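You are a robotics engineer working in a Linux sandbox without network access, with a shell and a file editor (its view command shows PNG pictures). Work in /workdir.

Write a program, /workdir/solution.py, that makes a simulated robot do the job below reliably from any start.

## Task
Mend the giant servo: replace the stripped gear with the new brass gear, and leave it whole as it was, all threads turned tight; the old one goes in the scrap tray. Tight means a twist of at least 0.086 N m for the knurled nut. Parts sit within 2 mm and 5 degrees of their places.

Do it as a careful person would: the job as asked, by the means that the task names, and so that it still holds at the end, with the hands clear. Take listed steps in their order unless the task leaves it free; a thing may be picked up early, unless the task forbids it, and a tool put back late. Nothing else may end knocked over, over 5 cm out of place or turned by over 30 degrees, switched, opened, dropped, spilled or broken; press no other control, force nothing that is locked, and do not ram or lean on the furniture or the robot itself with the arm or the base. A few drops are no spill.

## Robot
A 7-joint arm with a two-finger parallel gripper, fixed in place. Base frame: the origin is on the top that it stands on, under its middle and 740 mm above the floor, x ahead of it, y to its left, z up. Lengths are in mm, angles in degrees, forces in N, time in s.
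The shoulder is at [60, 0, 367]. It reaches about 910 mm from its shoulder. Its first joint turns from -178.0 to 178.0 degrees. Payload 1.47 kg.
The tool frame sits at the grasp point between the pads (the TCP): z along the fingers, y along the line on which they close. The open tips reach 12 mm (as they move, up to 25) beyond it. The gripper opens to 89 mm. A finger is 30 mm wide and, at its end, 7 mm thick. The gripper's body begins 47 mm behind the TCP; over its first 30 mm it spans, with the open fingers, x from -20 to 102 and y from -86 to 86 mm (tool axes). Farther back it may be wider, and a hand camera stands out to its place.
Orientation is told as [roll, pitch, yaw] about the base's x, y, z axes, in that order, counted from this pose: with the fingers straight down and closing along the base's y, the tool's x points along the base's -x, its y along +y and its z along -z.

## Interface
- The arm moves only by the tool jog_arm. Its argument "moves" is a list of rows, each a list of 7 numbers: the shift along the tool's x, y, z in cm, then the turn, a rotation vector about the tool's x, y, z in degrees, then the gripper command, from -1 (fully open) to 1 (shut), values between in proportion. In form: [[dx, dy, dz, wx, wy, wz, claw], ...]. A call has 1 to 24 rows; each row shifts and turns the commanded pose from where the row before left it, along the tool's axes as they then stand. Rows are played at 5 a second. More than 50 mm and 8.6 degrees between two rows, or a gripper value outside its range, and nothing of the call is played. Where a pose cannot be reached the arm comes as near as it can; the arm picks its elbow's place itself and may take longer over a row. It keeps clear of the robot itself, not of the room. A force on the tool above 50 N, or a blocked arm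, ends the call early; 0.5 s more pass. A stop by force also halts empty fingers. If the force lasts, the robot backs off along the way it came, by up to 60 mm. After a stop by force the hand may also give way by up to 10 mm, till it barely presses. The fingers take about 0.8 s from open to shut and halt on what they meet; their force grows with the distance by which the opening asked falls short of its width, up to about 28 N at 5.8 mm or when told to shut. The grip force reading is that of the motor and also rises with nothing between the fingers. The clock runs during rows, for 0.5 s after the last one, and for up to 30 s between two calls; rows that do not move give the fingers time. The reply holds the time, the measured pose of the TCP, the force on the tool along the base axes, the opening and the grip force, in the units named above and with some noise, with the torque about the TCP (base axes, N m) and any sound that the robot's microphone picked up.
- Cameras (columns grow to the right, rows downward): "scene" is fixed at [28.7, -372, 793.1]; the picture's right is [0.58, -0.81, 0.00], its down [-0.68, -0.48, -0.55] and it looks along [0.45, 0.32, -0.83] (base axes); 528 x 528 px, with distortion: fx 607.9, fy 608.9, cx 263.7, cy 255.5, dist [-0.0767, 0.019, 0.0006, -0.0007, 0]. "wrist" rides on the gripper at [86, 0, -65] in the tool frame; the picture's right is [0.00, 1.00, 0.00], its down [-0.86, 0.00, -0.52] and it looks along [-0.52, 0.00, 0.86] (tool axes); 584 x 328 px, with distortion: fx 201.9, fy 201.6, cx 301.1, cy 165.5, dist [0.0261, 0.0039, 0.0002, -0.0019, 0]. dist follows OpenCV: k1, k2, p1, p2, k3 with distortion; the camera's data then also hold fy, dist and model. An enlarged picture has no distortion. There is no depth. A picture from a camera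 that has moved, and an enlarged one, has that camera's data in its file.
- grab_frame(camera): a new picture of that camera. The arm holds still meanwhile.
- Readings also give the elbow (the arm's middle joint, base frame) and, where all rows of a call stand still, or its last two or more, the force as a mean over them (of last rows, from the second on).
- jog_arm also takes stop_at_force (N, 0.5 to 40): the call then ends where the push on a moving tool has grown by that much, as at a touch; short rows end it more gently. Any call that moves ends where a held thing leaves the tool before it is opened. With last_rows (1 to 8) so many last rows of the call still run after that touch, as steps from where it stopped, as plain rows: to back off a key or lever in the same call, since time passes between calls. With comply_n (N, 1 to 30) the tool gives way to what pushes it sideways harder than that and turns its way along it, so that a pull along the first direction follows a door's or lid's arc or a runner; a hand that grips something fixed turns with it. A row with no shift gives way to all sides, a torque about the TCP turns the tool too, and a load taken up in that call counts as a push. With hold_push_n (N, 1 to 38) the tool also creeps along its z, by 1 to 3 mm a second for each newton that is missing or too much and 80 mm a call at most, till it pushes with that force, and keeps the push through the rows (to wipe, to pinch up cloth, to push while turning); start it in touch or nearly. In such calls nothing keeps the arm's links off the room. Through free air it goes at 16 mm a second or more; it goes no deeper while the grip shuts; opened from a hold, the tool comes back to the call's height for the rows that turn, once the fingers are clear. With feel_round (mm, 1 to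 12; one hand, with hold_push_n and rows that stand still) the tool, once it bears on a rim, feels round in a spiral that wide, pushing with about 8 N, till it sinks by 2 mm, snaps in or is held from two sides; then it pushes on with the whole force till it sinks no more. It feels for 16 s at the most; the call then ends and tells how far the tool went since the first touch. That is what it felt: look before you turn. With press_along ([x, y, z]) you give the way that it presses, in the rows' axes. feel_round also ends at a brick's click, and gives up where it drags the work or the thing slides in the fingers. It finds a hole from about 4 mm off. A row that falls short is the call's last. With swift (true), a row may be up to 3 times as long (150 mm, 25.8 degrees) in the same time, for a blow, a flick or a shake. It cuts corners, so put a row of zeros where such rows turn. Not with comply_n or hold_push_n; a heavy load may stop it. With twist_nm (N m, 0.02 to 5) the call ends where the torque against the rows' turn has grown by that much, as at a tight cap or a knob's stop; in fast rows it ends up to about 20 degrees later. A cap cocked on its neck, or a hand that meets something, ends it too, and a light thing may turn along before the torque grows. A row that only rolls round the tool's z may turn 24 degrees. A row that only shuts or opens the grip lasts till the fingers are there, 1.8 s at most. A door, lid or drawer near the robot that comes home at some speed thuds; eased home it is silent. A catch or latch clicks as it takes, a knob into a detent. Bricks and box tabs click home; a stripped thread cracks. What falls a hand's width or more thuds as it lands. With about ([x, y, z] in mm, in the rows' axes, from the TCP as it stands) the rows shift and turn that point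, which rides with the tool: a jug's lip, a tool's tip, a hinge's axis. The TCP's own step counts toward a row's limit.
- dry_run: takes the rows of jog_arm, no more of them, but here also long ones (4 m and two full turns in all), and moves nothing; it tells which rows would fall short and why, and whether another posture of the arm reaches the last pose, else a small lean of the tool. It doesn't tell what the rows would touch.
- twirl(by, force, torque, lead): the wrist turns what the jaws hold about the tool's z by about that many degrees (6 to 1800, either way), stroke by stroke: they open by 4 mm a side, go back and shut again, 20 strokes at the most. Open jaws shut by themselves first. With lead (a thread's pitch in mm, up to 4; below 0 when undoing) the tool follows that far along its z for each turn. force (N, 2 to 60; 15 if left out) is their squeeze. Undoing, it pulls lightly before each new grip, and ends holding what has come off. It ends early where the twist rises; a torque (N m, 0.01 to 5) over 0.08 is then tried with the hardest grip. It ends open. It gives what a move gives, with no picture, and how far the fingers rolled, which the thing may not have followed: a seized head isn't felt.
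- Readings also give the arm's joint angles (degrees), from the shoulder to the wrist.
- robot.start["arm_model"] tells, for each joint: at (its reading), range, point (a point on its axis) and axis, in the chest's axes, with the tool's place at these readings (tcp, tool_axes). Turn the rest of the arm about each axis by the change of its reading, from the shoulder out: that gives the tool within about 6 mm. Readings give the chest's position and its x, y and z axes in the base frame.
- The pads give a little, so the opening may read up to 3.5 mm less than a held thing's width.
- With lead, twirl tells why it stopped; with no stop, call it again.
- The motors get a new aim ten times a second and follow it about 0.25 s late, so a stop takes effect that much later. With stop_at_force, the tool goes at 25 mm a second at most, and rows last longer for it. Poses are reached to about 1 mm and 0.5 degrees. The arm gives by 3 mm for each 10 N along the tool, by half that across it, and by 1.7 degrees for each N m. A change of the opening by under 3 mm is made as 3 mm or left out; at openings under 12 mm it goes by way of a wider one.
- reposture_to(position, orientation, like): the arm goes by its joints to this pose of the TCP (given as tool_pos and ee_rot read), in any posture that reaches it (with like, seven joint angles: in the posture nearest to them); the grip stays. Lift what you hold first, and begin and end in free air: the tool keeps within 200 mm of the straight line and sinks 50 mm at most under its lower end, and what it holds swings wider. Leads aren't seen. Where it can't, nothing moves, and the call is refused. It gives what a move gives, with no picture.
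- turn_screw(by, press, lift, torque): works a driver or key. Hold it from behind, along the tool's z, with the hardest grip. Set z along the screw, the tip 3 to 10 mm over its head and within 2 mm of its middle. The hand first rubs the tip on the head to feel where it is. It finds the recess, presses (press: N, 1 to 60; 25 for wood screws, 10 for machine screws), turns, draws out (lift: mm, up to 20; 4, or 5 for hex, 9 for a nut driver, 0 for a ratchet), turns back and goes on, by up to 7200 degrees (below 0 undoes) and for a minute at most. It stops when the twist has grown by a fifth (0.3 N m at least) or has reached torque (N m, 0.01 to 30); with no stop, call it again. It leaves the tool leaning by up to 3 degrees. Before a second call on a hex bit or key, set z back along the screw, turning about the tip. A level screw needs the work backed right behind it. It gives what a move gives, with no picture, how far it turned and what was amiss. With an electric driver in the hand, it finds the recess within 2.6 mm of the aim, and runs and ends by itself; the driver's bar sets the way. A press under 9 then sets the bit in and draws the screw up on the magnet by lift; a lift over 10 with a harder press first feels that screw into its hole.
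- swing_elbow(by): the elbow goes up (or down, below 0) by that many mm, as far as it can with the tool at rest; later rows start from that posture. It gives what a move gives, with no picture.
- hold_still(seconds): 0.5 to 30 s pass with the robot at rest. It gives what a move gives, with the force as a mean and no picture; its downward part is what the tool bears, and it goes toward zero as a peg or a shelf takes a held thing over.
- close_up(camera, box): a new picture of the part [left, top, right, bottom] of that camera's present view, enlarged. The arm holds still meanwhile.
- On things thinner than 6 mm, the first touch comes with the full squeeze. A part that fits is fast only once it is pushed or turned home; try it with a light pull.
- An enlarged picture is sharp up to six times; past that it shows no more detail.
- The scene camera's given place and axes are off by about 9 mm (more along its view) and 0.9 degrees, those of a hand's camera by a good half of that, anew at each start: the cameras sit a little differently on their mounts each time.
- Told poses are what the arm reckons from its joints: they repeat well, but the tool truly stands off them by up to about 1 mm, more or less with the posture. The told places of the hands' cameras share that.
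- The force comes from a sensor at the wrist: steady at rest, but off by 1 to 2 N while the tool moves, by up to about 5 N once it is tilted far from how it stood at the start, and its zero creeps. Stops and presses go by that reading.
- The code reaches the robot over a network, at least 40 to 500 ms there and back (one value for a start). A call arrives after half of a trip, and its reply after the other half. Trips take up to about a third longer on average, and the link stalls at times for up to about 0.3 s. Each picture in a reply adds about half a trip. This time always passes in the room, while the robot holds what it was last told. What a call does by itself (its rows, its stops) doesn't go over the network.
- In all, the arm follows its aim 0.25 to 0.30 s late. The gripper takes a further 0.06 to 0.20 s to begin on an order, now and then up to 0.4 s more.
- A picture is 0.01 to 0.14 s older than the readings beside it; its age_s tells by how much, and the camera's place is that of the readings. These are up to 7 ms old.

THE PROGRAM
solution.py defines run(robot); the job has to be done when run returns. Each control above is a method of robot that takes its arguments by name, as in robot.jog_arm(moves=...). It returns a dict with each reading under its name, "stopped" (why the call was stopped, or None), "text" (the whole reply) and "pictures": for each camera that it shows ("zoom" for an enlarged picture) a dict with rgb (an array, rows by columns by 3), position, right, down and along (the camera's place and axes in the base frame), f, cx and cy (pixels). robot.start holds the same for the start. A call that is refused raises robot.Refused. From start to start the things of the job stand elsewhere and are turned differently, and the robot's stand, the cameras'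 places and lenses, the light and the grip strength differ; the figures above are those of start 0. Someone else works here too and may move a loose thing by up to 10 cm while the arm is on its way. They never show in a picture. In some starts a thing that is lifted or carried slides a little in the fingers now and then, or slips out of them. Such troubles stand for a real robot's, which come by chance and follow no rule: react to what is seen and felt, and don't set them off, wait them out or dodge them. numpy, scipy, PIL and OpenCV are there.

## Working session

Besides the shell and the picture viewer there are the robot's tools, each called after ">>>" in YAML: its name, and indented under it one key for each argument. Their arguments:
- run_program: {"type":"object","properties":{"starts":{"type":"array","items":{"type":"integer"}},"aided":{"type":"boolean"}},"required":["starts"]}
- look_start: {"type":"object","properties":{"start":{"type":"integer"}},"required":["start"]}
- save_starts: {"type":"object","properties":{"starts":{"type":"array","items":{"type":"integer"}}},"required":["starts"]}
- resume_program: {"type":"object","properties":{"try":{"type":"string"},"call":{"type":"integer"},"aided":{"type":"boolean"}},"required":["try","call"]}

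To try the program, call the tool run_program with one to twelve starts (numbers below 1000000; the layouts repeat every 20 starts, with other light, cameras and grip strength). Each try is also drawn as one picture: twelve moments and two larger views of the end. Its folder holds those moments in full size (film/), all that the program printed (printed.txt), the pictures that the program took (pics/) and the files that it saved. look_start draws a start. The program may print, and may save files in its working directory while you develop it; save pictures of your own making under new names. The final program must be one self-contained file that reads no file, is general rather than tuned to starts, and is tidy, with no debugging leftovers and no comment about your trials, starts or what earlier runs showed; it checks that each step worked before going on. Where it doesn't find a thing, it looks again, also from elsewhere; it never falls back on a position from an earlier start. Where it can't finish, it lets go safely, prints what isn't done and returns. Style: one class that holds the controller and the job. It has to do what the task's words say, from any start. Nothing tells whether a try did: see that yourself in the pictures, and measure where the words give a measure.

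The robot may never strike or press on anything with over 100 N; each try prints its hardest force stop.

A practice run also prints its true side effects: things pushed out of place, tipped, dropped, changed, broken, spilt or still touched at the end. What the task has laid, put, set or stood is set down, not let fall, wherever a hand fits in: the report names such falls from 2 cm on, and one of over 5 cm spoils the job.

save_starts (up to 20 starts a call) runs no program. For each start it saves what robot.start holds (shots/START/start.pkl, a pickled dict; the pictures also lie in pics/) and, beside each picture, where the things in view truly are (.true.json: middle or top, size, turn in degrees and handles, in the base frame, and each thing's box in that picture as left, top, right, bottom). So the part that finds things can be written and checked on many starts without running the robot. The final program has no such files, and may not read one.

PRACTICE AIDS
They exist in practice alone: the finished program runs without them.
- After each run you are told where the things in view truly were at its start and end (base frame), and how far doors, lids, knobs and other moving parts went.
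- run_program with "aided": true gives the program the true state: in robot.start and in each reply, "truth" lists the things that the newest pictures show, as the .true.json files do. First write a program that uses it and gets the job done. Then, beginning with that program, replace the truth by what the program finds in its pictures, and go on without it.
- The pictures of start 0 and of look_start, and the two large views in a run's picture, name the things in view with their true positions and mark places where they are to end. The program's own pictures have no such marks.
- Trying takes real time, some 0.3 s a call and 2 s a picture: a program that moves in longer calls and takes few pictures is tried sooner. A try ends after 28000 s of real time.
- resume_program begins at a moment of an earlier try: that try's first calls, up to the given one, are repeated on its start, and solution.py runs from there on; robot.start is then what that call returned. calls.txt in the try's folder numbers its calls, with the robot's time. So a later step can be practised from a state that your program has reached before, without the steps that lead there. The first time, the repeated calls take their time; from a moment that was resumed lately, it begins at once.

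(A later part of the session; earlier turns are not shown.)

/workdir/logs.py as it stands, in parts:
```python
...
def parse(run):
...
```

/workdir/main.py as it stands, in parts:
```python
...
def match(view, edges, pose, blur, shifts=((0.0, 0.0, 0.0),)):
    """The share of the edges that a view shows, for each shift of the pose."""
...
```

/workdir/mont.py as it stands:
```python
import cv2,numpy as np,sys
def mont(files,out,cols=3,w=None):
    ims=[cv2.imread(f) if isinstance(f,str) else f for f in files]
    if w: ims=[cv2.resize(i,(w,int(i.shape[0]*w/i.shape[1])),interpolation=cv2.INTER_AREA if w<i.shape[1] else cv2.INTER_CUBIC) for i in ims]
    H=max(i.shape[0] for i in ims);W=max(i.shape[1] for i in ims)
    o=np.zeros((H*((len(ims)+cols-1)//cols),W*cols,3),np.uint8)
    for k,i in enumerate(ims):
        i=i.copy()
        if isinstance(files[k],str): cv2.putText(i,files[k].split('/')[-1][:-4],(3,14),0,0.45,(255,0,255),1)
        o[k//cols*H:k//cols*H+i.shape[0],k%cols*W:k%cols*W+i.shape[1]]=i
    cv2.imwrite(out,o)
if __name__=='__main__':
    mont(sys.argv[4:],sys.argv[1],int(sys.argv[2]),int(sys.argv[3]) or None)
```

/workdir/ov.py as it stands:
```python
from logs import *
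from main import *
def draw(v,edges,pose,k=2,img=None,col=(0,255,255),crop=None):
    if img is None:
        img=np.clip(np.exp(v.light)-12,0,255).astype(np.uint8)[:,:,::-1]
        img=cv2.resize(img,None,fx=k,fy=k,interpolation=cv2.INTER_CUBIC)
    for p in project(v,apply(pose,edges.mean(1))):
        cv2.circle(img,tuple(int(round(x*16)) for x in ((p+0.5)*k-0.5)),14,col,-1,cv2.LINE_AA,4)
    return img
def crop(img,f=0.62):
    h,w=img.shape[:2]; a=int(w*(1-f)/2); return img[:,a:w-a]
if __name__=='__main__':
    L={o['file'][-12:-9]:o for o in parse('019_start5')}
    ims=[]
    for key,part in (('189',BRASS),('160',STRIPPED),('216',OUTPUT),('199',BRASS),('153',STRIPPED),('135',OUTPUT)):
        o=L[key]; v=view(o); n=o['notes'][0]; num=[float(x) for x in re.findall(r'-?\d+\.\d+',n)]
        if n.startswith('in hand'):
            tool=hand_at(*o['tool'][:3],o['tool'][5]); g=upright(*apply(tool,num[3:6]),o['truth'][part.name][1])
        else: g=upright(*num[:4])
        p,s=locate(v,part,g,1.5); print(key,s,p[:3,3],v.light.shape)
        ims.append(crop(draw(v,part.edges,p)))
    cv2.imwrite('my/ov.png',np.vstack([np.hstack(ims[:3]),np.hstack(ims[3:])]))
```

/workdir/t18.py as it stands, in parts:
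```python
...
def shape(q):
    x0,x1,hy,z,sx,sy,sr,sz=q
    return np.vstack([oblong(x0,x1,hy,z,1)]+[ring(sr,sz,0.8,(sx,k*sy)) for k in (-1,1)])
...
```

>>> run_program:
  starts: [40,41,42,43,44,45,46,47,48,49,51,56]
  aided: true

```text
start 40: the program ran to its end; ended at 443 s after 290 calls; force stops 0; side effects: giant old was dropped, not set down; picture: runs/026_start40/film.png
truly, at the start (base frame, mm): brass gear middle [246.0, -122.0, 16.0], turned 138.0 degrees; round servo horn middle [414.0, -52.0, 78.0], turned 0.0 degrees; gear cover middle [430.0, -52.0, 60.0], turned 0.0 degrees; knurled nut middle [414.0, -52.0, 87.0], turned 0.0 degrees; scrap tray top [325.0, 40.0, 4.0], turned 178.0 degrees; scrap tray middle [325.0, 40.0, 13.0], turned 178.0 degrees; leaflet middle [427.0, 229.0, 133.0], turned 6.0 degrees; pin board middle [241.0, -141.0, 9.0], turned -29.0 degrees; small battery light middle [730.0, -32.0, 50.0], turned 98.0 degrees
truly, at the end (base frame, mm): motor gear middle [446.0, -52.0, 54.0], turned 0.0 degrees; brass gear middle [545.0, -129.0, 9.0], turned -60.0 degrees; output gear middle [525.0, -47.0, 12.0], turned -132.0 degrees; round servo horn middle [526.0, -2.0, 4.0], turned 1.0 degrees; gear cover middle [550.0, -194.0, 17.0], turned -123.0 degrees; knurled nut middle [454.0, 12.0, 6.0], turned -84.0 degrees; stripped gear middle [478.0, -121.0, 9.0], turned 148.0 degrees; scrap tray top [325.0, 40.0, 4.0], turned 178.0 degrees; small battery light middle [730.0, -32.0, 50.0], turned 98.0 degrees; scrap tray middle [325.0, 40.0, 13.0], turned 178.0 degrees; pin board middle [241.0, -141.0, 9.0], turned -29.0 degrees; leaflet middle [427.0, 229.0, 133.0], turned 6.0 degrees

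start 41: the program ran to its end; ended at 344 s after 243 calls; force stops 0; side effects: giant old was dropped, not set down; picture: runs/026_start41/film.png
truly, at the start (base frame, mm): brass gear middle [507.0, -7.0, 8.0], turned 156.0 degrees; round servo horn middle [464.0, -102.0, 78.0], turned 0.0 degrees; gear cover middle [480.0, -102.0, 60.0], turned 0.0 degrees; knurled nut middle [464.0, -102.0, 87.0], turned 0.0 degrees; scrap tray top [480.0, 98.0, 4.0], turned 0.0 degrees; leaflet middle [560.0, 270.0, 133.0], turned -3.0 degrees; scrap tray middle [480.0, 98.0, 13.0], turned 0.0 degrees
truly, at the end (base frame, mm): motor gear middle [496.0, -102.0, 54.0], turned 0.0 degrees; brass gear middle [344.0, 14.0, 8.0], turned 40.0 degrees; output gear middle [562.0, -135.0, 13.0], turned 7.0 degrees; round servo horn middle [565.0, -25.0, 4.0], turned 15.0 degrees; gear cover middle [138.0, 46.0, 13.0], turned -140.0 degrees; knurled nut middle [544.0, -9.0, 6.0], turned -1.0 degrees; stripped gear middle [270.0, -17.0, 9.0], turned 145.0 degrees; scrap tray top [480.0, 98.0, 4.0], turned 0.0 degrees; pin board middle [270.0, -92.0, 9.0], turned 0.0 degrees; scrap tray middle [480.0, 98.0, 13.0], turned 0.0 degrees; leaflet middle [560.0, 270.0, 133.0], turned -3.0 degrees

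start 42: the program ran to its end; ended at 372 s after 250 calls; force stops 0; side effects: giant nut on the floor; picture: runs/026_start42/film.png
truly, at the start (base frame, mm): brass gear middle [235.0, 342.0, 8.0], turned 104.0 degrees; round servo horn middle [400.0, 397.0, 78.0], turned 45.0 degrees; gear cover middle [412.0, 409.0, 60.0], turned 45.0 degrees; knurled nut middle [400.0, 397.0, 87.0], turned 45.0 degrees; scrap tray top [369.0, 502.0, 4.0], turned 62.0 degrees; pin board middle [256.0, 267.0, 9.0], turned 45.0 degrees
truly, at the end (base frame, mm): motor gear middle [423.0, 420.0, 54.0], turned 45.0 degrees; brass gear middle [359.0, 581.0, 8.0], turned -93.0 degrees; output gear middle [388.0, 250.0, 13.0], turned 38.0 degrees; round servo horn middle [558.0, 330.0, 4.0], turned -144.0 degrees; gear cover middle [360.0, 342.0, 20.0], turned -85.0 degrees; stripped gear middle [412.0, 410.0, 57.0], turned 45.0 degrees; scrap tray top [370.0, 501.0, 4.0], turned 62.0 degrees; scrap tray middle [370.0, 501.0, 13.0], turned 62.0 degrees; leaflet middle [196.0, 646.0, 133.0], turned 61.0 degrees; small battery light middle [610.0, 635.0, 50.0], turned 143.0 degrees; pin board middle [256.0, 267.0, 9.0], turned 45.0 degrees

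start 43: the program ran to its end; ended at 352 s after 267 calls; force stops 0; side effects: giant old was dropped, not set down; picture: runs/026_start43/film.png
truly, at the start (base frame, mm): brass gear middle [345.0, -299.0, 8.0], turned -89.0 degrees; round servo horn middle [414.0, -152.0, 78.0], turned 0.0 degrees; gear cover middle [430.0, -152.0, 60.0], turned 0.0 degrees; knurled nut middle [414.0, -152.0, 87.0], turned 0.0 degrees; scrap tray top [430.0, 48.0, 4.0], turned 0.0 degrees; scrap tray middle [430.0, 48.0, 13.0], turned 0.0 degrees; leaflet middle [390.0, 217.0, 133.0], turned -1.0 degrees; small battery light middle [730.0, -132.0, 50.0], turned 98.0 degrees; pin board middle [220.0, -142.0, 9.0], turned 0.0 degrees
truly, at the end (base frame, mm): motor gear middle [446.0, -152.0, 54.0], turned 0.0 degrees; brass gear middle [276.0, -76.0, 9.0], turned 111.0 degrees; output gear middle [510.0, -244.0, 10.0], turned 51.0 degrees; round servo horn middle [539.0, -86.0, 16.0], turned 179.0 degrees; gear cover middle [663.0, -215.0, 13.0], turned -20.0 degrees; knurled nut middle [536.0, -40.0, 6.0], turned -131.0 degrees; stripped gear middle [684.0, -144.0, 8.0], turned -140.0 degrees; pin board middle [220.0, -141.0, 9.0], turned 1.0 degrees; scrap tray middle [430.0, 48.0, 13.0], turned 0.0 degrees; leaflet middle [390.0, 217.0, 133.0], turned -1.0 degrees

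start 44: the program ran to its end; ended at 437 s after 282 calls; force stops 0; side effects: giant old was dropped, not set down; picture: runs/026_start44/film.png
truly, at the start (base frame, mm): brass gear middle [234.0, -74.0, 8.0], turned 33.0 degrees; round servo horn middle [414.0, -2.0, 78.0], turned 0.0 degrees; gear cover middle [430.0, -2.0, 60.0], turned 0.0 degrees; knurled nut middle [414.0, -2.0, 87.0], turned 0.0 degrees; scrap tray top [430.0, 198.0, 4.0], turned 0.0 degrees; pin board middle [220.0, 8.0, 9.0], turned 0.0 degrees
truly, at the end (base frame, mm): motor gear middle [446.0, -2.0, 54.0], turned 0.0 degrees; brass gear middle [271.0, -71.0, 8.0], turned -22.0 degrees; output gear middle [511.0, 201.0, 13.0], turned 133.0 degrees; round servo horn middle [532.0, 186.0, 4.0], turned 8.0 degrees; gear cover middle [411.0, 87.0, 13.0], turned 16.0 degrees; knurled nut middle [304.0, 91.0, 7.0], turned -178.0 degrees; stripped gear middle [460.0, 97.0, 8.0], turned 163.0 degrees; scrap tray top [429.0, 198.0, 4.0], turned 0.0 degrees; pin board middle [220.0, 8.0, 9.0], turned 0.0 degrees; scrap tray middle [429.0, 198.0, 13.0], turned 0.0 degrees

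start 45: the program crashed; ended at 373 s after 282 calls; force stops 0; side effects: giant old was dropped, not set down; picture: runs/026_start45/film.png
truly, at the start (base frame, mm): brass gear middle [495.0, -21.0, 8.0], turned -89.0 degrees; round servo horn middle [414.0, -102.0, 78.0], turned 0.0 degrees; gear cover middle [430.0, -102.0, 60.0], turned 0.0 degrees; knurled nut middle [414.0, -102.0, 87.0], turned 0.0 degrees; scrap tray top [430.0, 98.0, 4.0], turned 0.0 degrees; pin board middle [220.0, -92.0, 9.0], turned 0.0 degrees
truly, at the end (base frame, mm): motor gear middle [446.0, -102.0, 54.0], turned 0.0 degrees; brass gear middle [542.0, -68.0, 11.0], turned 61.0 degrees; output gear middle [526.0, -54.0, 11.0], turned 61.0 degrees; round servo horn middle [542.0, -127.0, 4.0], turned -173.0 degrees; gear cover middle [436.0, -32.0, 17.0], turned -152.0 degrees; knurled nut middle [235.0, -245.0, 7.0], turned -44.0 degrees; stripped gear middle [475.0, 29.0, 9.0], turned -84.0 degrees; scrap tray top [430.0, 98.0, 4.0], turned 0.0 degrees; small battery light middle [730.0, -82.0, 50.0], turned 98.0 degrees; scrap tray middle [430.0, 98.0, 13.0], turned 0.0 degrees; leaflet middle [417.0, 261.0, 133.0], turned -1.0 degrees; pin board middle [220.0, -92.0, 9.0], turned 0.0 degrees
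Traceback (most recent call last):
  File "solution.py", line 1039, in run
    spill(m, part, rng, lean)
    ~~~~~^^^^^^^^^^^^^^^^^^^^
  File "solution.py", line 1017, in spill
    m.travel(hand_at(x, y, CRUISE, yaw))
    ~~~~~~~~^^^^^^^^^^^^^^^^^^^^^^^^^^^^
  File "solution.py", line 380, in travel
    self.move(raised(goal, level - goal[2, 3]))
    ~~~~~~~~~^^^^^^^^^^^^^^^^^^^^^^^^^^^^^^^^^^
  File "solution.py", line 368, in move
    if self.jog([(*row[:3, 3], *turn_of(row)) for row in steps], **options):
       ~~~~~~~~^^^^^^^^^^^^^^^^^^^^^^^^^^^^^^^^^^^^^^^^^^^^^^^^^^^^^^^^^^^^
  File "solution.py", line 327, in jog
    self.lose()
    ~~~~~~~~~^^
  File "solution.py", line 341, in lose
    raise RuntimeError(f'the {part.name} slipped out of the fingers')
RuntimeError: the brass gear slipped out of the fingers

start 46: the program ran to its end; ended at 404 s after 286 calls; force stops 0; side effects: giant cover on the floor; giant nut on the floor; giant pins is still touched; giant old was dropped, not set down; picture: runs/026_start46/film.png
truly, at the start (base frame, mm): brass gear middle [569.0, -91.0, 8.0], turned -110.0 degrees; round servo horn middle [614.0, 48.0, 78.0], turned 0.0 degrees; gear cover middle [630.0, 48.0, 60.0], turned 0.0 degrees; knurled nut middle [614.0, 48.0, 87.0], turned 0.0 degrees; scrap tray top [630.0, 248.0, 4.0], turned 0.0 degrees; pin board middle [420.0, 58.0, 9.0], turned 0.0 degrees; leaflet middle [603.0, 414.0, 133.0], turned 2.0 degrees
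truly, at the end (base frame, mm): motor gear middle [646.0, 48.0, 54.0], turned 0.0 degrees; brass gear middle [468.0, 23.0, 8.0], turned 22.0 degrees; output gear middle [462.0, 140.0, 13.0], turned 99.0 degrees; round servo horn middle [530.0, 151.0, 4.0], turned 93.0 degrees; gear cover middle [106.0, -330.0, -727.0], turned 122.0 degrees; stripped gear middle [409.0, 199.0, 8.0], turned 1.0 degrees; scrap tray top [630.0, 248.0, 4.0], turned 0.0 degrees; pin board middle [420.0, 58.0, 8.0], turned 0.0 degrees; scrap tray middle [630.0, 248.0, 13.0], turned 0.0 degrees; leaflet middle [603.0, 414.0, 133.0], turned 2.0 degrees

start 47: the program ran to its end; ended at 435 s after 280 calls; force stops 0; side effects: giant new on the floor; giant old was dropped, not set down; picture: runs/026_start47/film.png
truly, at the start (base frame, mm): brass gear middle [556.0, 78.0, 8.0], turned -132.0 degrees; round servo horn middle [414.0, -52.0, 78.0], turned 0.0 degrees; gear cover middle [430.0, -52.0, 60.0], turned 0.0 degrees; knurled nut middle [414.0, -52.0, 87.0], turned 0.0 degrees; scrap tray top [430.0, 148.0, 4.0], turned 0.0 degrees; leaflet middle [422.0, 319.0, 133.0], turned 3.0 degrees; scrap tray middle [430.0, 148.0, 13.0], turned 0.0 degrees; pin board middle [220.0, -42.0, 9.0], turned 0.0 degrees
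truly, at the end (base frame, mm): motor gear middle [446.0, -52.0, 54.0], turned 0.0 degrees; brass gear middle [1432.0, 73.0, -732.0], turned 112.0 degrees; output gear middle [732.0, 120.0, 12.0], turned -129.0 degrees; round servo horn middle [562.0, 149.0, 4.0], turned 134.0 degrees; gear cover middle [574.0, -161.0, 13.0], turned -52.0 degrees; knurled nut middle [550.0, -171.0, 7.0], turned 127.0 degrees; stripped gear middle [378.0, 53.0, 9.0], turned 91.0 degrees; scrap tray top [430.0, 148.0, 4.0], turned 0.0 degrees; scrap tray middle [430.0, 148.0, 13.0], turned 0.0 degrees; leaflet middle [422.0, 319.0, 133.0], turned 3.0 degrees; small battery light middle [730.0, -32.0, 50.0], turned 98.0 degrees

start 48: the program ran to its end; ended at 415 s after 313 calls; force stops 0; side effects: giant old was dropped, not set down; picture: runs/026_start48/film.png
truly, at the start (base frame, mm): brass gear middle [267.0, -202.0, 16.0], turned 47.0 degrees; round servo horn middle [464.0, -152.0, 78.0], turned 0.0 degrees; gear cover middle [480.0, -152.0, 60.0], turned 0.0 degrees; knurled nut middle [464.0, -152.0, 87.0], turned 0.0 degrees; scrap tray top [385.0, -59.0, 4.0], turned -177.0 degrees; leaflet middle [443.0, 150.0, 133.0], turned -9.0 degrees; scrap tray middle [385.0, -59.0, 13.0], turned -177.0 degrees; pin board middle [242.0, -185.0, 9.0], turned 3.0 degrees
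truly, at the end (base frame, mm): motor gear middle [496.0, -152.0, 54.0], turned 0.0 degrees; brass gear middle [255.0, -221.0, 9.0], turned -29.0 degrees; output gear middle [551.0, -242.0, 16.0], turned 96.0 degrees; round servo horn middle [576.0, -122.0, 4.0], turned -39.0 degrees; gear cover middle [716.0, -143.0, 24.0], turned -20.0 degrees; knurled nut middle [462.0, 32.0, 6.0], turned 130.0 degrees; stripped gear middle [573.0, -66.0, 8.0], turned 23.0 degrees; scrap tray top [385.0, -59.0, 4.0], turned -177.0 degrees; pin board middle [242.0, -185.0, 9.0], turned 3.0 degrees; scrap tray middle [385.0, -59.0, 13.0], turned -177.0 degrees; leaflet middle [443.0, 150.0, 133.0], turned -9.0 degrees

start 49: the program ran to its end; ended at 362 s after 249 calls; force stops 0; side effects: scrap tray is still touched; picture: runs/026_start49/film.png
truly, at the start (base frame, mm): brass gear middle [475.0, -26.0, 8.0], turned 154.0 degrees; round servo horn middle [414.0, -152.0, 78.0], turned 0.0 degrees; gear cover middle [430.0, -152.0, 60.0], turned 0.0 degrees; knurled nut middle [414.0, -152.0, 87.0], turned 0.0 degrees; scrap tray top [430.0, 48.0, 4.0], turned 0.0 degrees; scrap tray middle [430.0, 48.0, 13.0], turned 0.0 degrees; pin board middle [220.0, -142.0, 9.0], turned 0.0 degrees; small battery light middle [730.0, -132.0, 50.0], turned 98.0 degrees; leaflet middle [418.0, 221.0, 133.0], turned -3.0 degrees
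truly, at the end (base frame, mm): motor gear middle [446.0, -152.0, 54.0], turned 0.0 degrees; brass gear middle [499.0, 101.0, 8.0], turned -88.0 degrees; output gear middle [513.0, -53.0, 12.0], turned 151.0 degrees; round servo horn middle [577.0, -164.0, 4.0], turned 82.0 degrees; gear cover middle [426.0, -50.0, 13.0], turned 7.0 degrees; knurled nut middle [514.0, -101.0, 6.0], turned -21.0 degrees; stripped gear middle [524.0, -151.0, 9.0], turned 4.0 degrees; scrap tray top [427.0, 45.0, 4.0], turned 0.0 degrees; scrap tray middle [427.0, 45.0, 13.0], turned 0.0 degrees; leaflet middle [418.0, 221.0, 133.0], turned -3.0 degrees; small battery light middle [730.0, -132.0, 50.0], turned 98.0 degrees; pin board middle [220.0, -142.0, 9.0], turned 0.0 degrees

start 51: the program ran to its end; ended at 481 s after 320 calls; force stops 0; side effects: none; picture: runs/026_start51/film.png
truly, at the start (base frame, mm): brass gear middle [456.0, -125.0, 8.0], turned 158.0 degrees; round servo horn middle [414.0, -52.0, 78.0], turned 0.0 degrees; gear cover middle [430.0, -52.0, 60.0], turned 0.0 degrees; knurled nut middle [414.0, -52.0, 87.0], turned 0.0 degrees; scrap tray top [430.0, 148.0, 4.0], turned 0.0 degrees; leaflet middle [455.0, 333.0, 133.0], turned -1.0 degrees; scrap tray middle [430.0, 148.0, 13.0], turned 0.0 degrees; pin board middle [220.0, -42.0, 9.0], turned 0.0 degrees
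truly, at the end (base frame, mm): motor gear middle [446.0, -52.0, 54.0], turned 0.0 degrees; brass gear middle [556.0, -98.0, 8.0], turned -166.0 degrees; output gear middle [485.0, -107.0, 11.0], turned 60.0 degrees; round servo horn middle [543.0, -9.0, 4.0], turned 90.0 degrees; gear cover middle [662.0, -78.0, 13.0], turned 0.0 degrees; knurled nut middle [452.0, 76.0, 7.0], turned 167.0 degrees; stripped gear middle [464.0, 52.0, 8.0], turned -75.0 degrees; scrap tray top [430.0, 148.0, 4.0], turned 0.0 degrees; small battery light middle [730.0, -32.0, 50.0], turned 98.0 degrees; scrap tray middle [430.0, 148.0, 13.0], turned 0.0 degrees; pin board middle [220.0, -42.0, 9.0], turned 0.0 degrees; leaflet middle [455.0, 333.0, 133.0], turned -1.0 degrees

start 56: the program ran to its end; ended at 341 s after 249 calls; force stops 0; side effects: giant old was dropped, not set down; picture: runs/026_start56/film.png
truly, at the start (base frame, mm): brass gear middle [457.0, -111.0, 8.0], turned -84.0 degrees; round servo horn middle [414.0, -202.0, 78.0], turned 0.0 degrees; gear cover middle [430.0, -202.0, 60.0], turned 0.0 degrees; knurled nut middle [414.0, -202.0, 87.0], turned 0.0 degrees; scrap tray top [430.0, -2.0, 4.0], turned 0.0 degrees; leaflet middle [518.0, 159.0, 133.0], turned 1.0 degrees; scrap tray middle [430.0, -2.0, 13.0], turned 0.0 degrees
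truly, at the end (base frame, mm): motor gear middle [446.0, -202.0, 54.0], turned 0.0 degrees; brass gear middle [518.0, -91.0, 8.0], turned -158.0 degrees; output gear middle [573.0, -63.0, 16.0], turned 84.0 degrees; round servo horn middle [560.0, 48.0, 4.0], turned 12.0 degrees; gear cover middle [450.0, -8.0, 26.0], turned 87.0 degrees; knurled nut middle [550.0, -184.0, 7.0], turned 37.0 degrees; stripped gear middle [419.0, -323.0, 10.0], turned -142.0 degrees; scrap tray top [429.0, -2.0, 4.0], turned 0.0 degrees; scrap tray middle [429.0, -2.0, 13.0], turned 0.0 degrees; leaflet middle [518.0, 159.0, 133.0], turned 1.0 degrees; small battery light middle [730.0, -182.0, 50.0], turned 98.0 degrees; pin board middle [220.0, -192.0, 9.0], turned 0.0 degrees
```

```bash
cd /workdir && for p in 'knurled nut' horn 'gear cover' 'output gear' 'stripped gear' 'brass gear'; do echo "$p"; grep -h "^dropped $p" runs/026*/log.txt | sed "s/dropped $p //" | python3 -c "
import sys,re
A=[];B=[]
for l in sys.stdin:
    n=re.findall(r'-?[\d.]+',l); (A if float(n[0])==0 else B).append('%s(z%d)'%(n[4],float(n[3])))
print('  level:',*A); print('  lean:',*B)"; done; grep -h '^dropped' runs/026_start40/log.txt | head -4;  grep SETBACK runs/026*/log.txt
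```

```text
knurled nut
  level: 180(z6) 180(z6) 0(z6) 180(z6) 0(z6) 0(z6) 0(z6) 0(z6) 0(z6) 180(z6) 0(z6) 90(z7)
  lean: 90(z-733) 90(z7) 90(z7) 0(z-734) 90(z7) 180(z6) 90(z7)
horn
  level: 0(z4) 0(z4) 0(z4) 0(z4) 0(z4) 0(z4) 180(z4) 0(z4) 0(z4) 180(z4) 0(z4) 0(z4)
  lean: 0(z4) 180(z4) 180(z4) 180(z4) 90(z16) 180(z4) 0(z4) 180(z4) 180(z4) 0(z4) 180(z4) 0(z4) 180(z4) 180(z4)
gear cover
  level: 0(z14) 0(z14) 0(z14) 0(z14) 0(z14) 0(z14) 0(z14) 0(z14) 0(z14) 0(z14) 0(z14) 0(z14)
  lean: 90(z17) 177(z13) 96(z20) 177(z13) 177(z13) 90(z17) 177(z-727) 177(z13) 96(z24) 177(z13) 177(z13) 160(z26)
output gear
  level: 0(z16) 58(z13) 58(z13) 119(z10) 0(z16) 119(z11) 58(z13) 0(z16) 0(z16) 90(z12) 119(z11) 0(z16)
  lean: 90(z12) 59(z13) 90(z12)
stripped gear
  level: 32(z9) 32(z9) 0(z8) 133(z8) 33(z9) 0(z8) 134(z9) 0(z8) 33(z9) 133(z8) 90(z10)
  lean: 133(z8) 133(z8) 133(z8)
brass gear
  level: 32(z9) 133(z8) 133(z8) 33(z9) 133(z8) 0(z8) 133(z-732) 33(z9) 0(z8) 0(z8) 133(z8)
  lean: 0(z8) 0(z8) 133(z8)
dropped knurled nut 0 [454.0, 12.0, 6.0] 180 [16.0, 16.0, 11.0]
dropped horn 0 [527.0, 5.0, 4.0] 0 [32.0, 32.0, 8.0]
dropped horn 54.285 [529.0, 125.0, 4.0] 0 [32.0, 32.0, 8.0]
dropped horn 75.844 [526.0, -2.0, 4.0] 180 [32.0, 32.0, 8.0]
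runs/026_start42/log.txt:SETBACK the stripped gear could not be gripped
runs/026_start46/log.txt:SETBACK the brass gear could not be gripped
runs/026_start48/log.txt:SETBACK the output gear is not where it was seen
runs/026_start49/log.txt:SETBACK the brass gear could not be gripped
runs/026_start56/log.txt:SETBACK the output gear is not where it was seen
```

```bash
cd /workdir && cat > t22.py <<'EOF'
from ov import *
import pickle,sys
from mont import mont
S=[]
for d in sorted(glob.glob('runs/026_start*')):
    for o in parse(d[5:]):
        if o['notes'] and o['notes'][0].startswith('sample'):
            m=re.match(r'sample (.*) \[(.*)\] (\S+) (\S+)',o['notes'][0])
            S.append(dict(file=o['file'],fix=o['fix'],servo=o['servo'],name=m[1],c=np.array(eval(m[2])),tilt=float(m[3]),yaw=float(m[4]),run=o['run'],truth=o['truth']))
pickle.dump(S,open('my/samples.pkl','wb'))
print(len(S))
for k,names in enumerate((('knurled nut','horn'),('gear cover','output gear'),('stripped gear','brass gear'))):
    ims=[]
    for n in names:
        for i,s in enumerate(S):
            if s['name']==n and i%2==0:
                im=cv2.imread(s['file']); h,w=im.shape[:2]; im=cv2.resize(im[:,(w-h)//2:(w+h)//2],(230,230),interpolation=cv2.INTER_AREA)
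                cv2.putText(im,'%d t%d'%(i,s['tilt']),(3,14),0,0.5,(255,0,255),1); ims.append(im)
    mont(ims,f'my/s{k}.png',6)
EOF
python3 t22.py
```

```text
120
```

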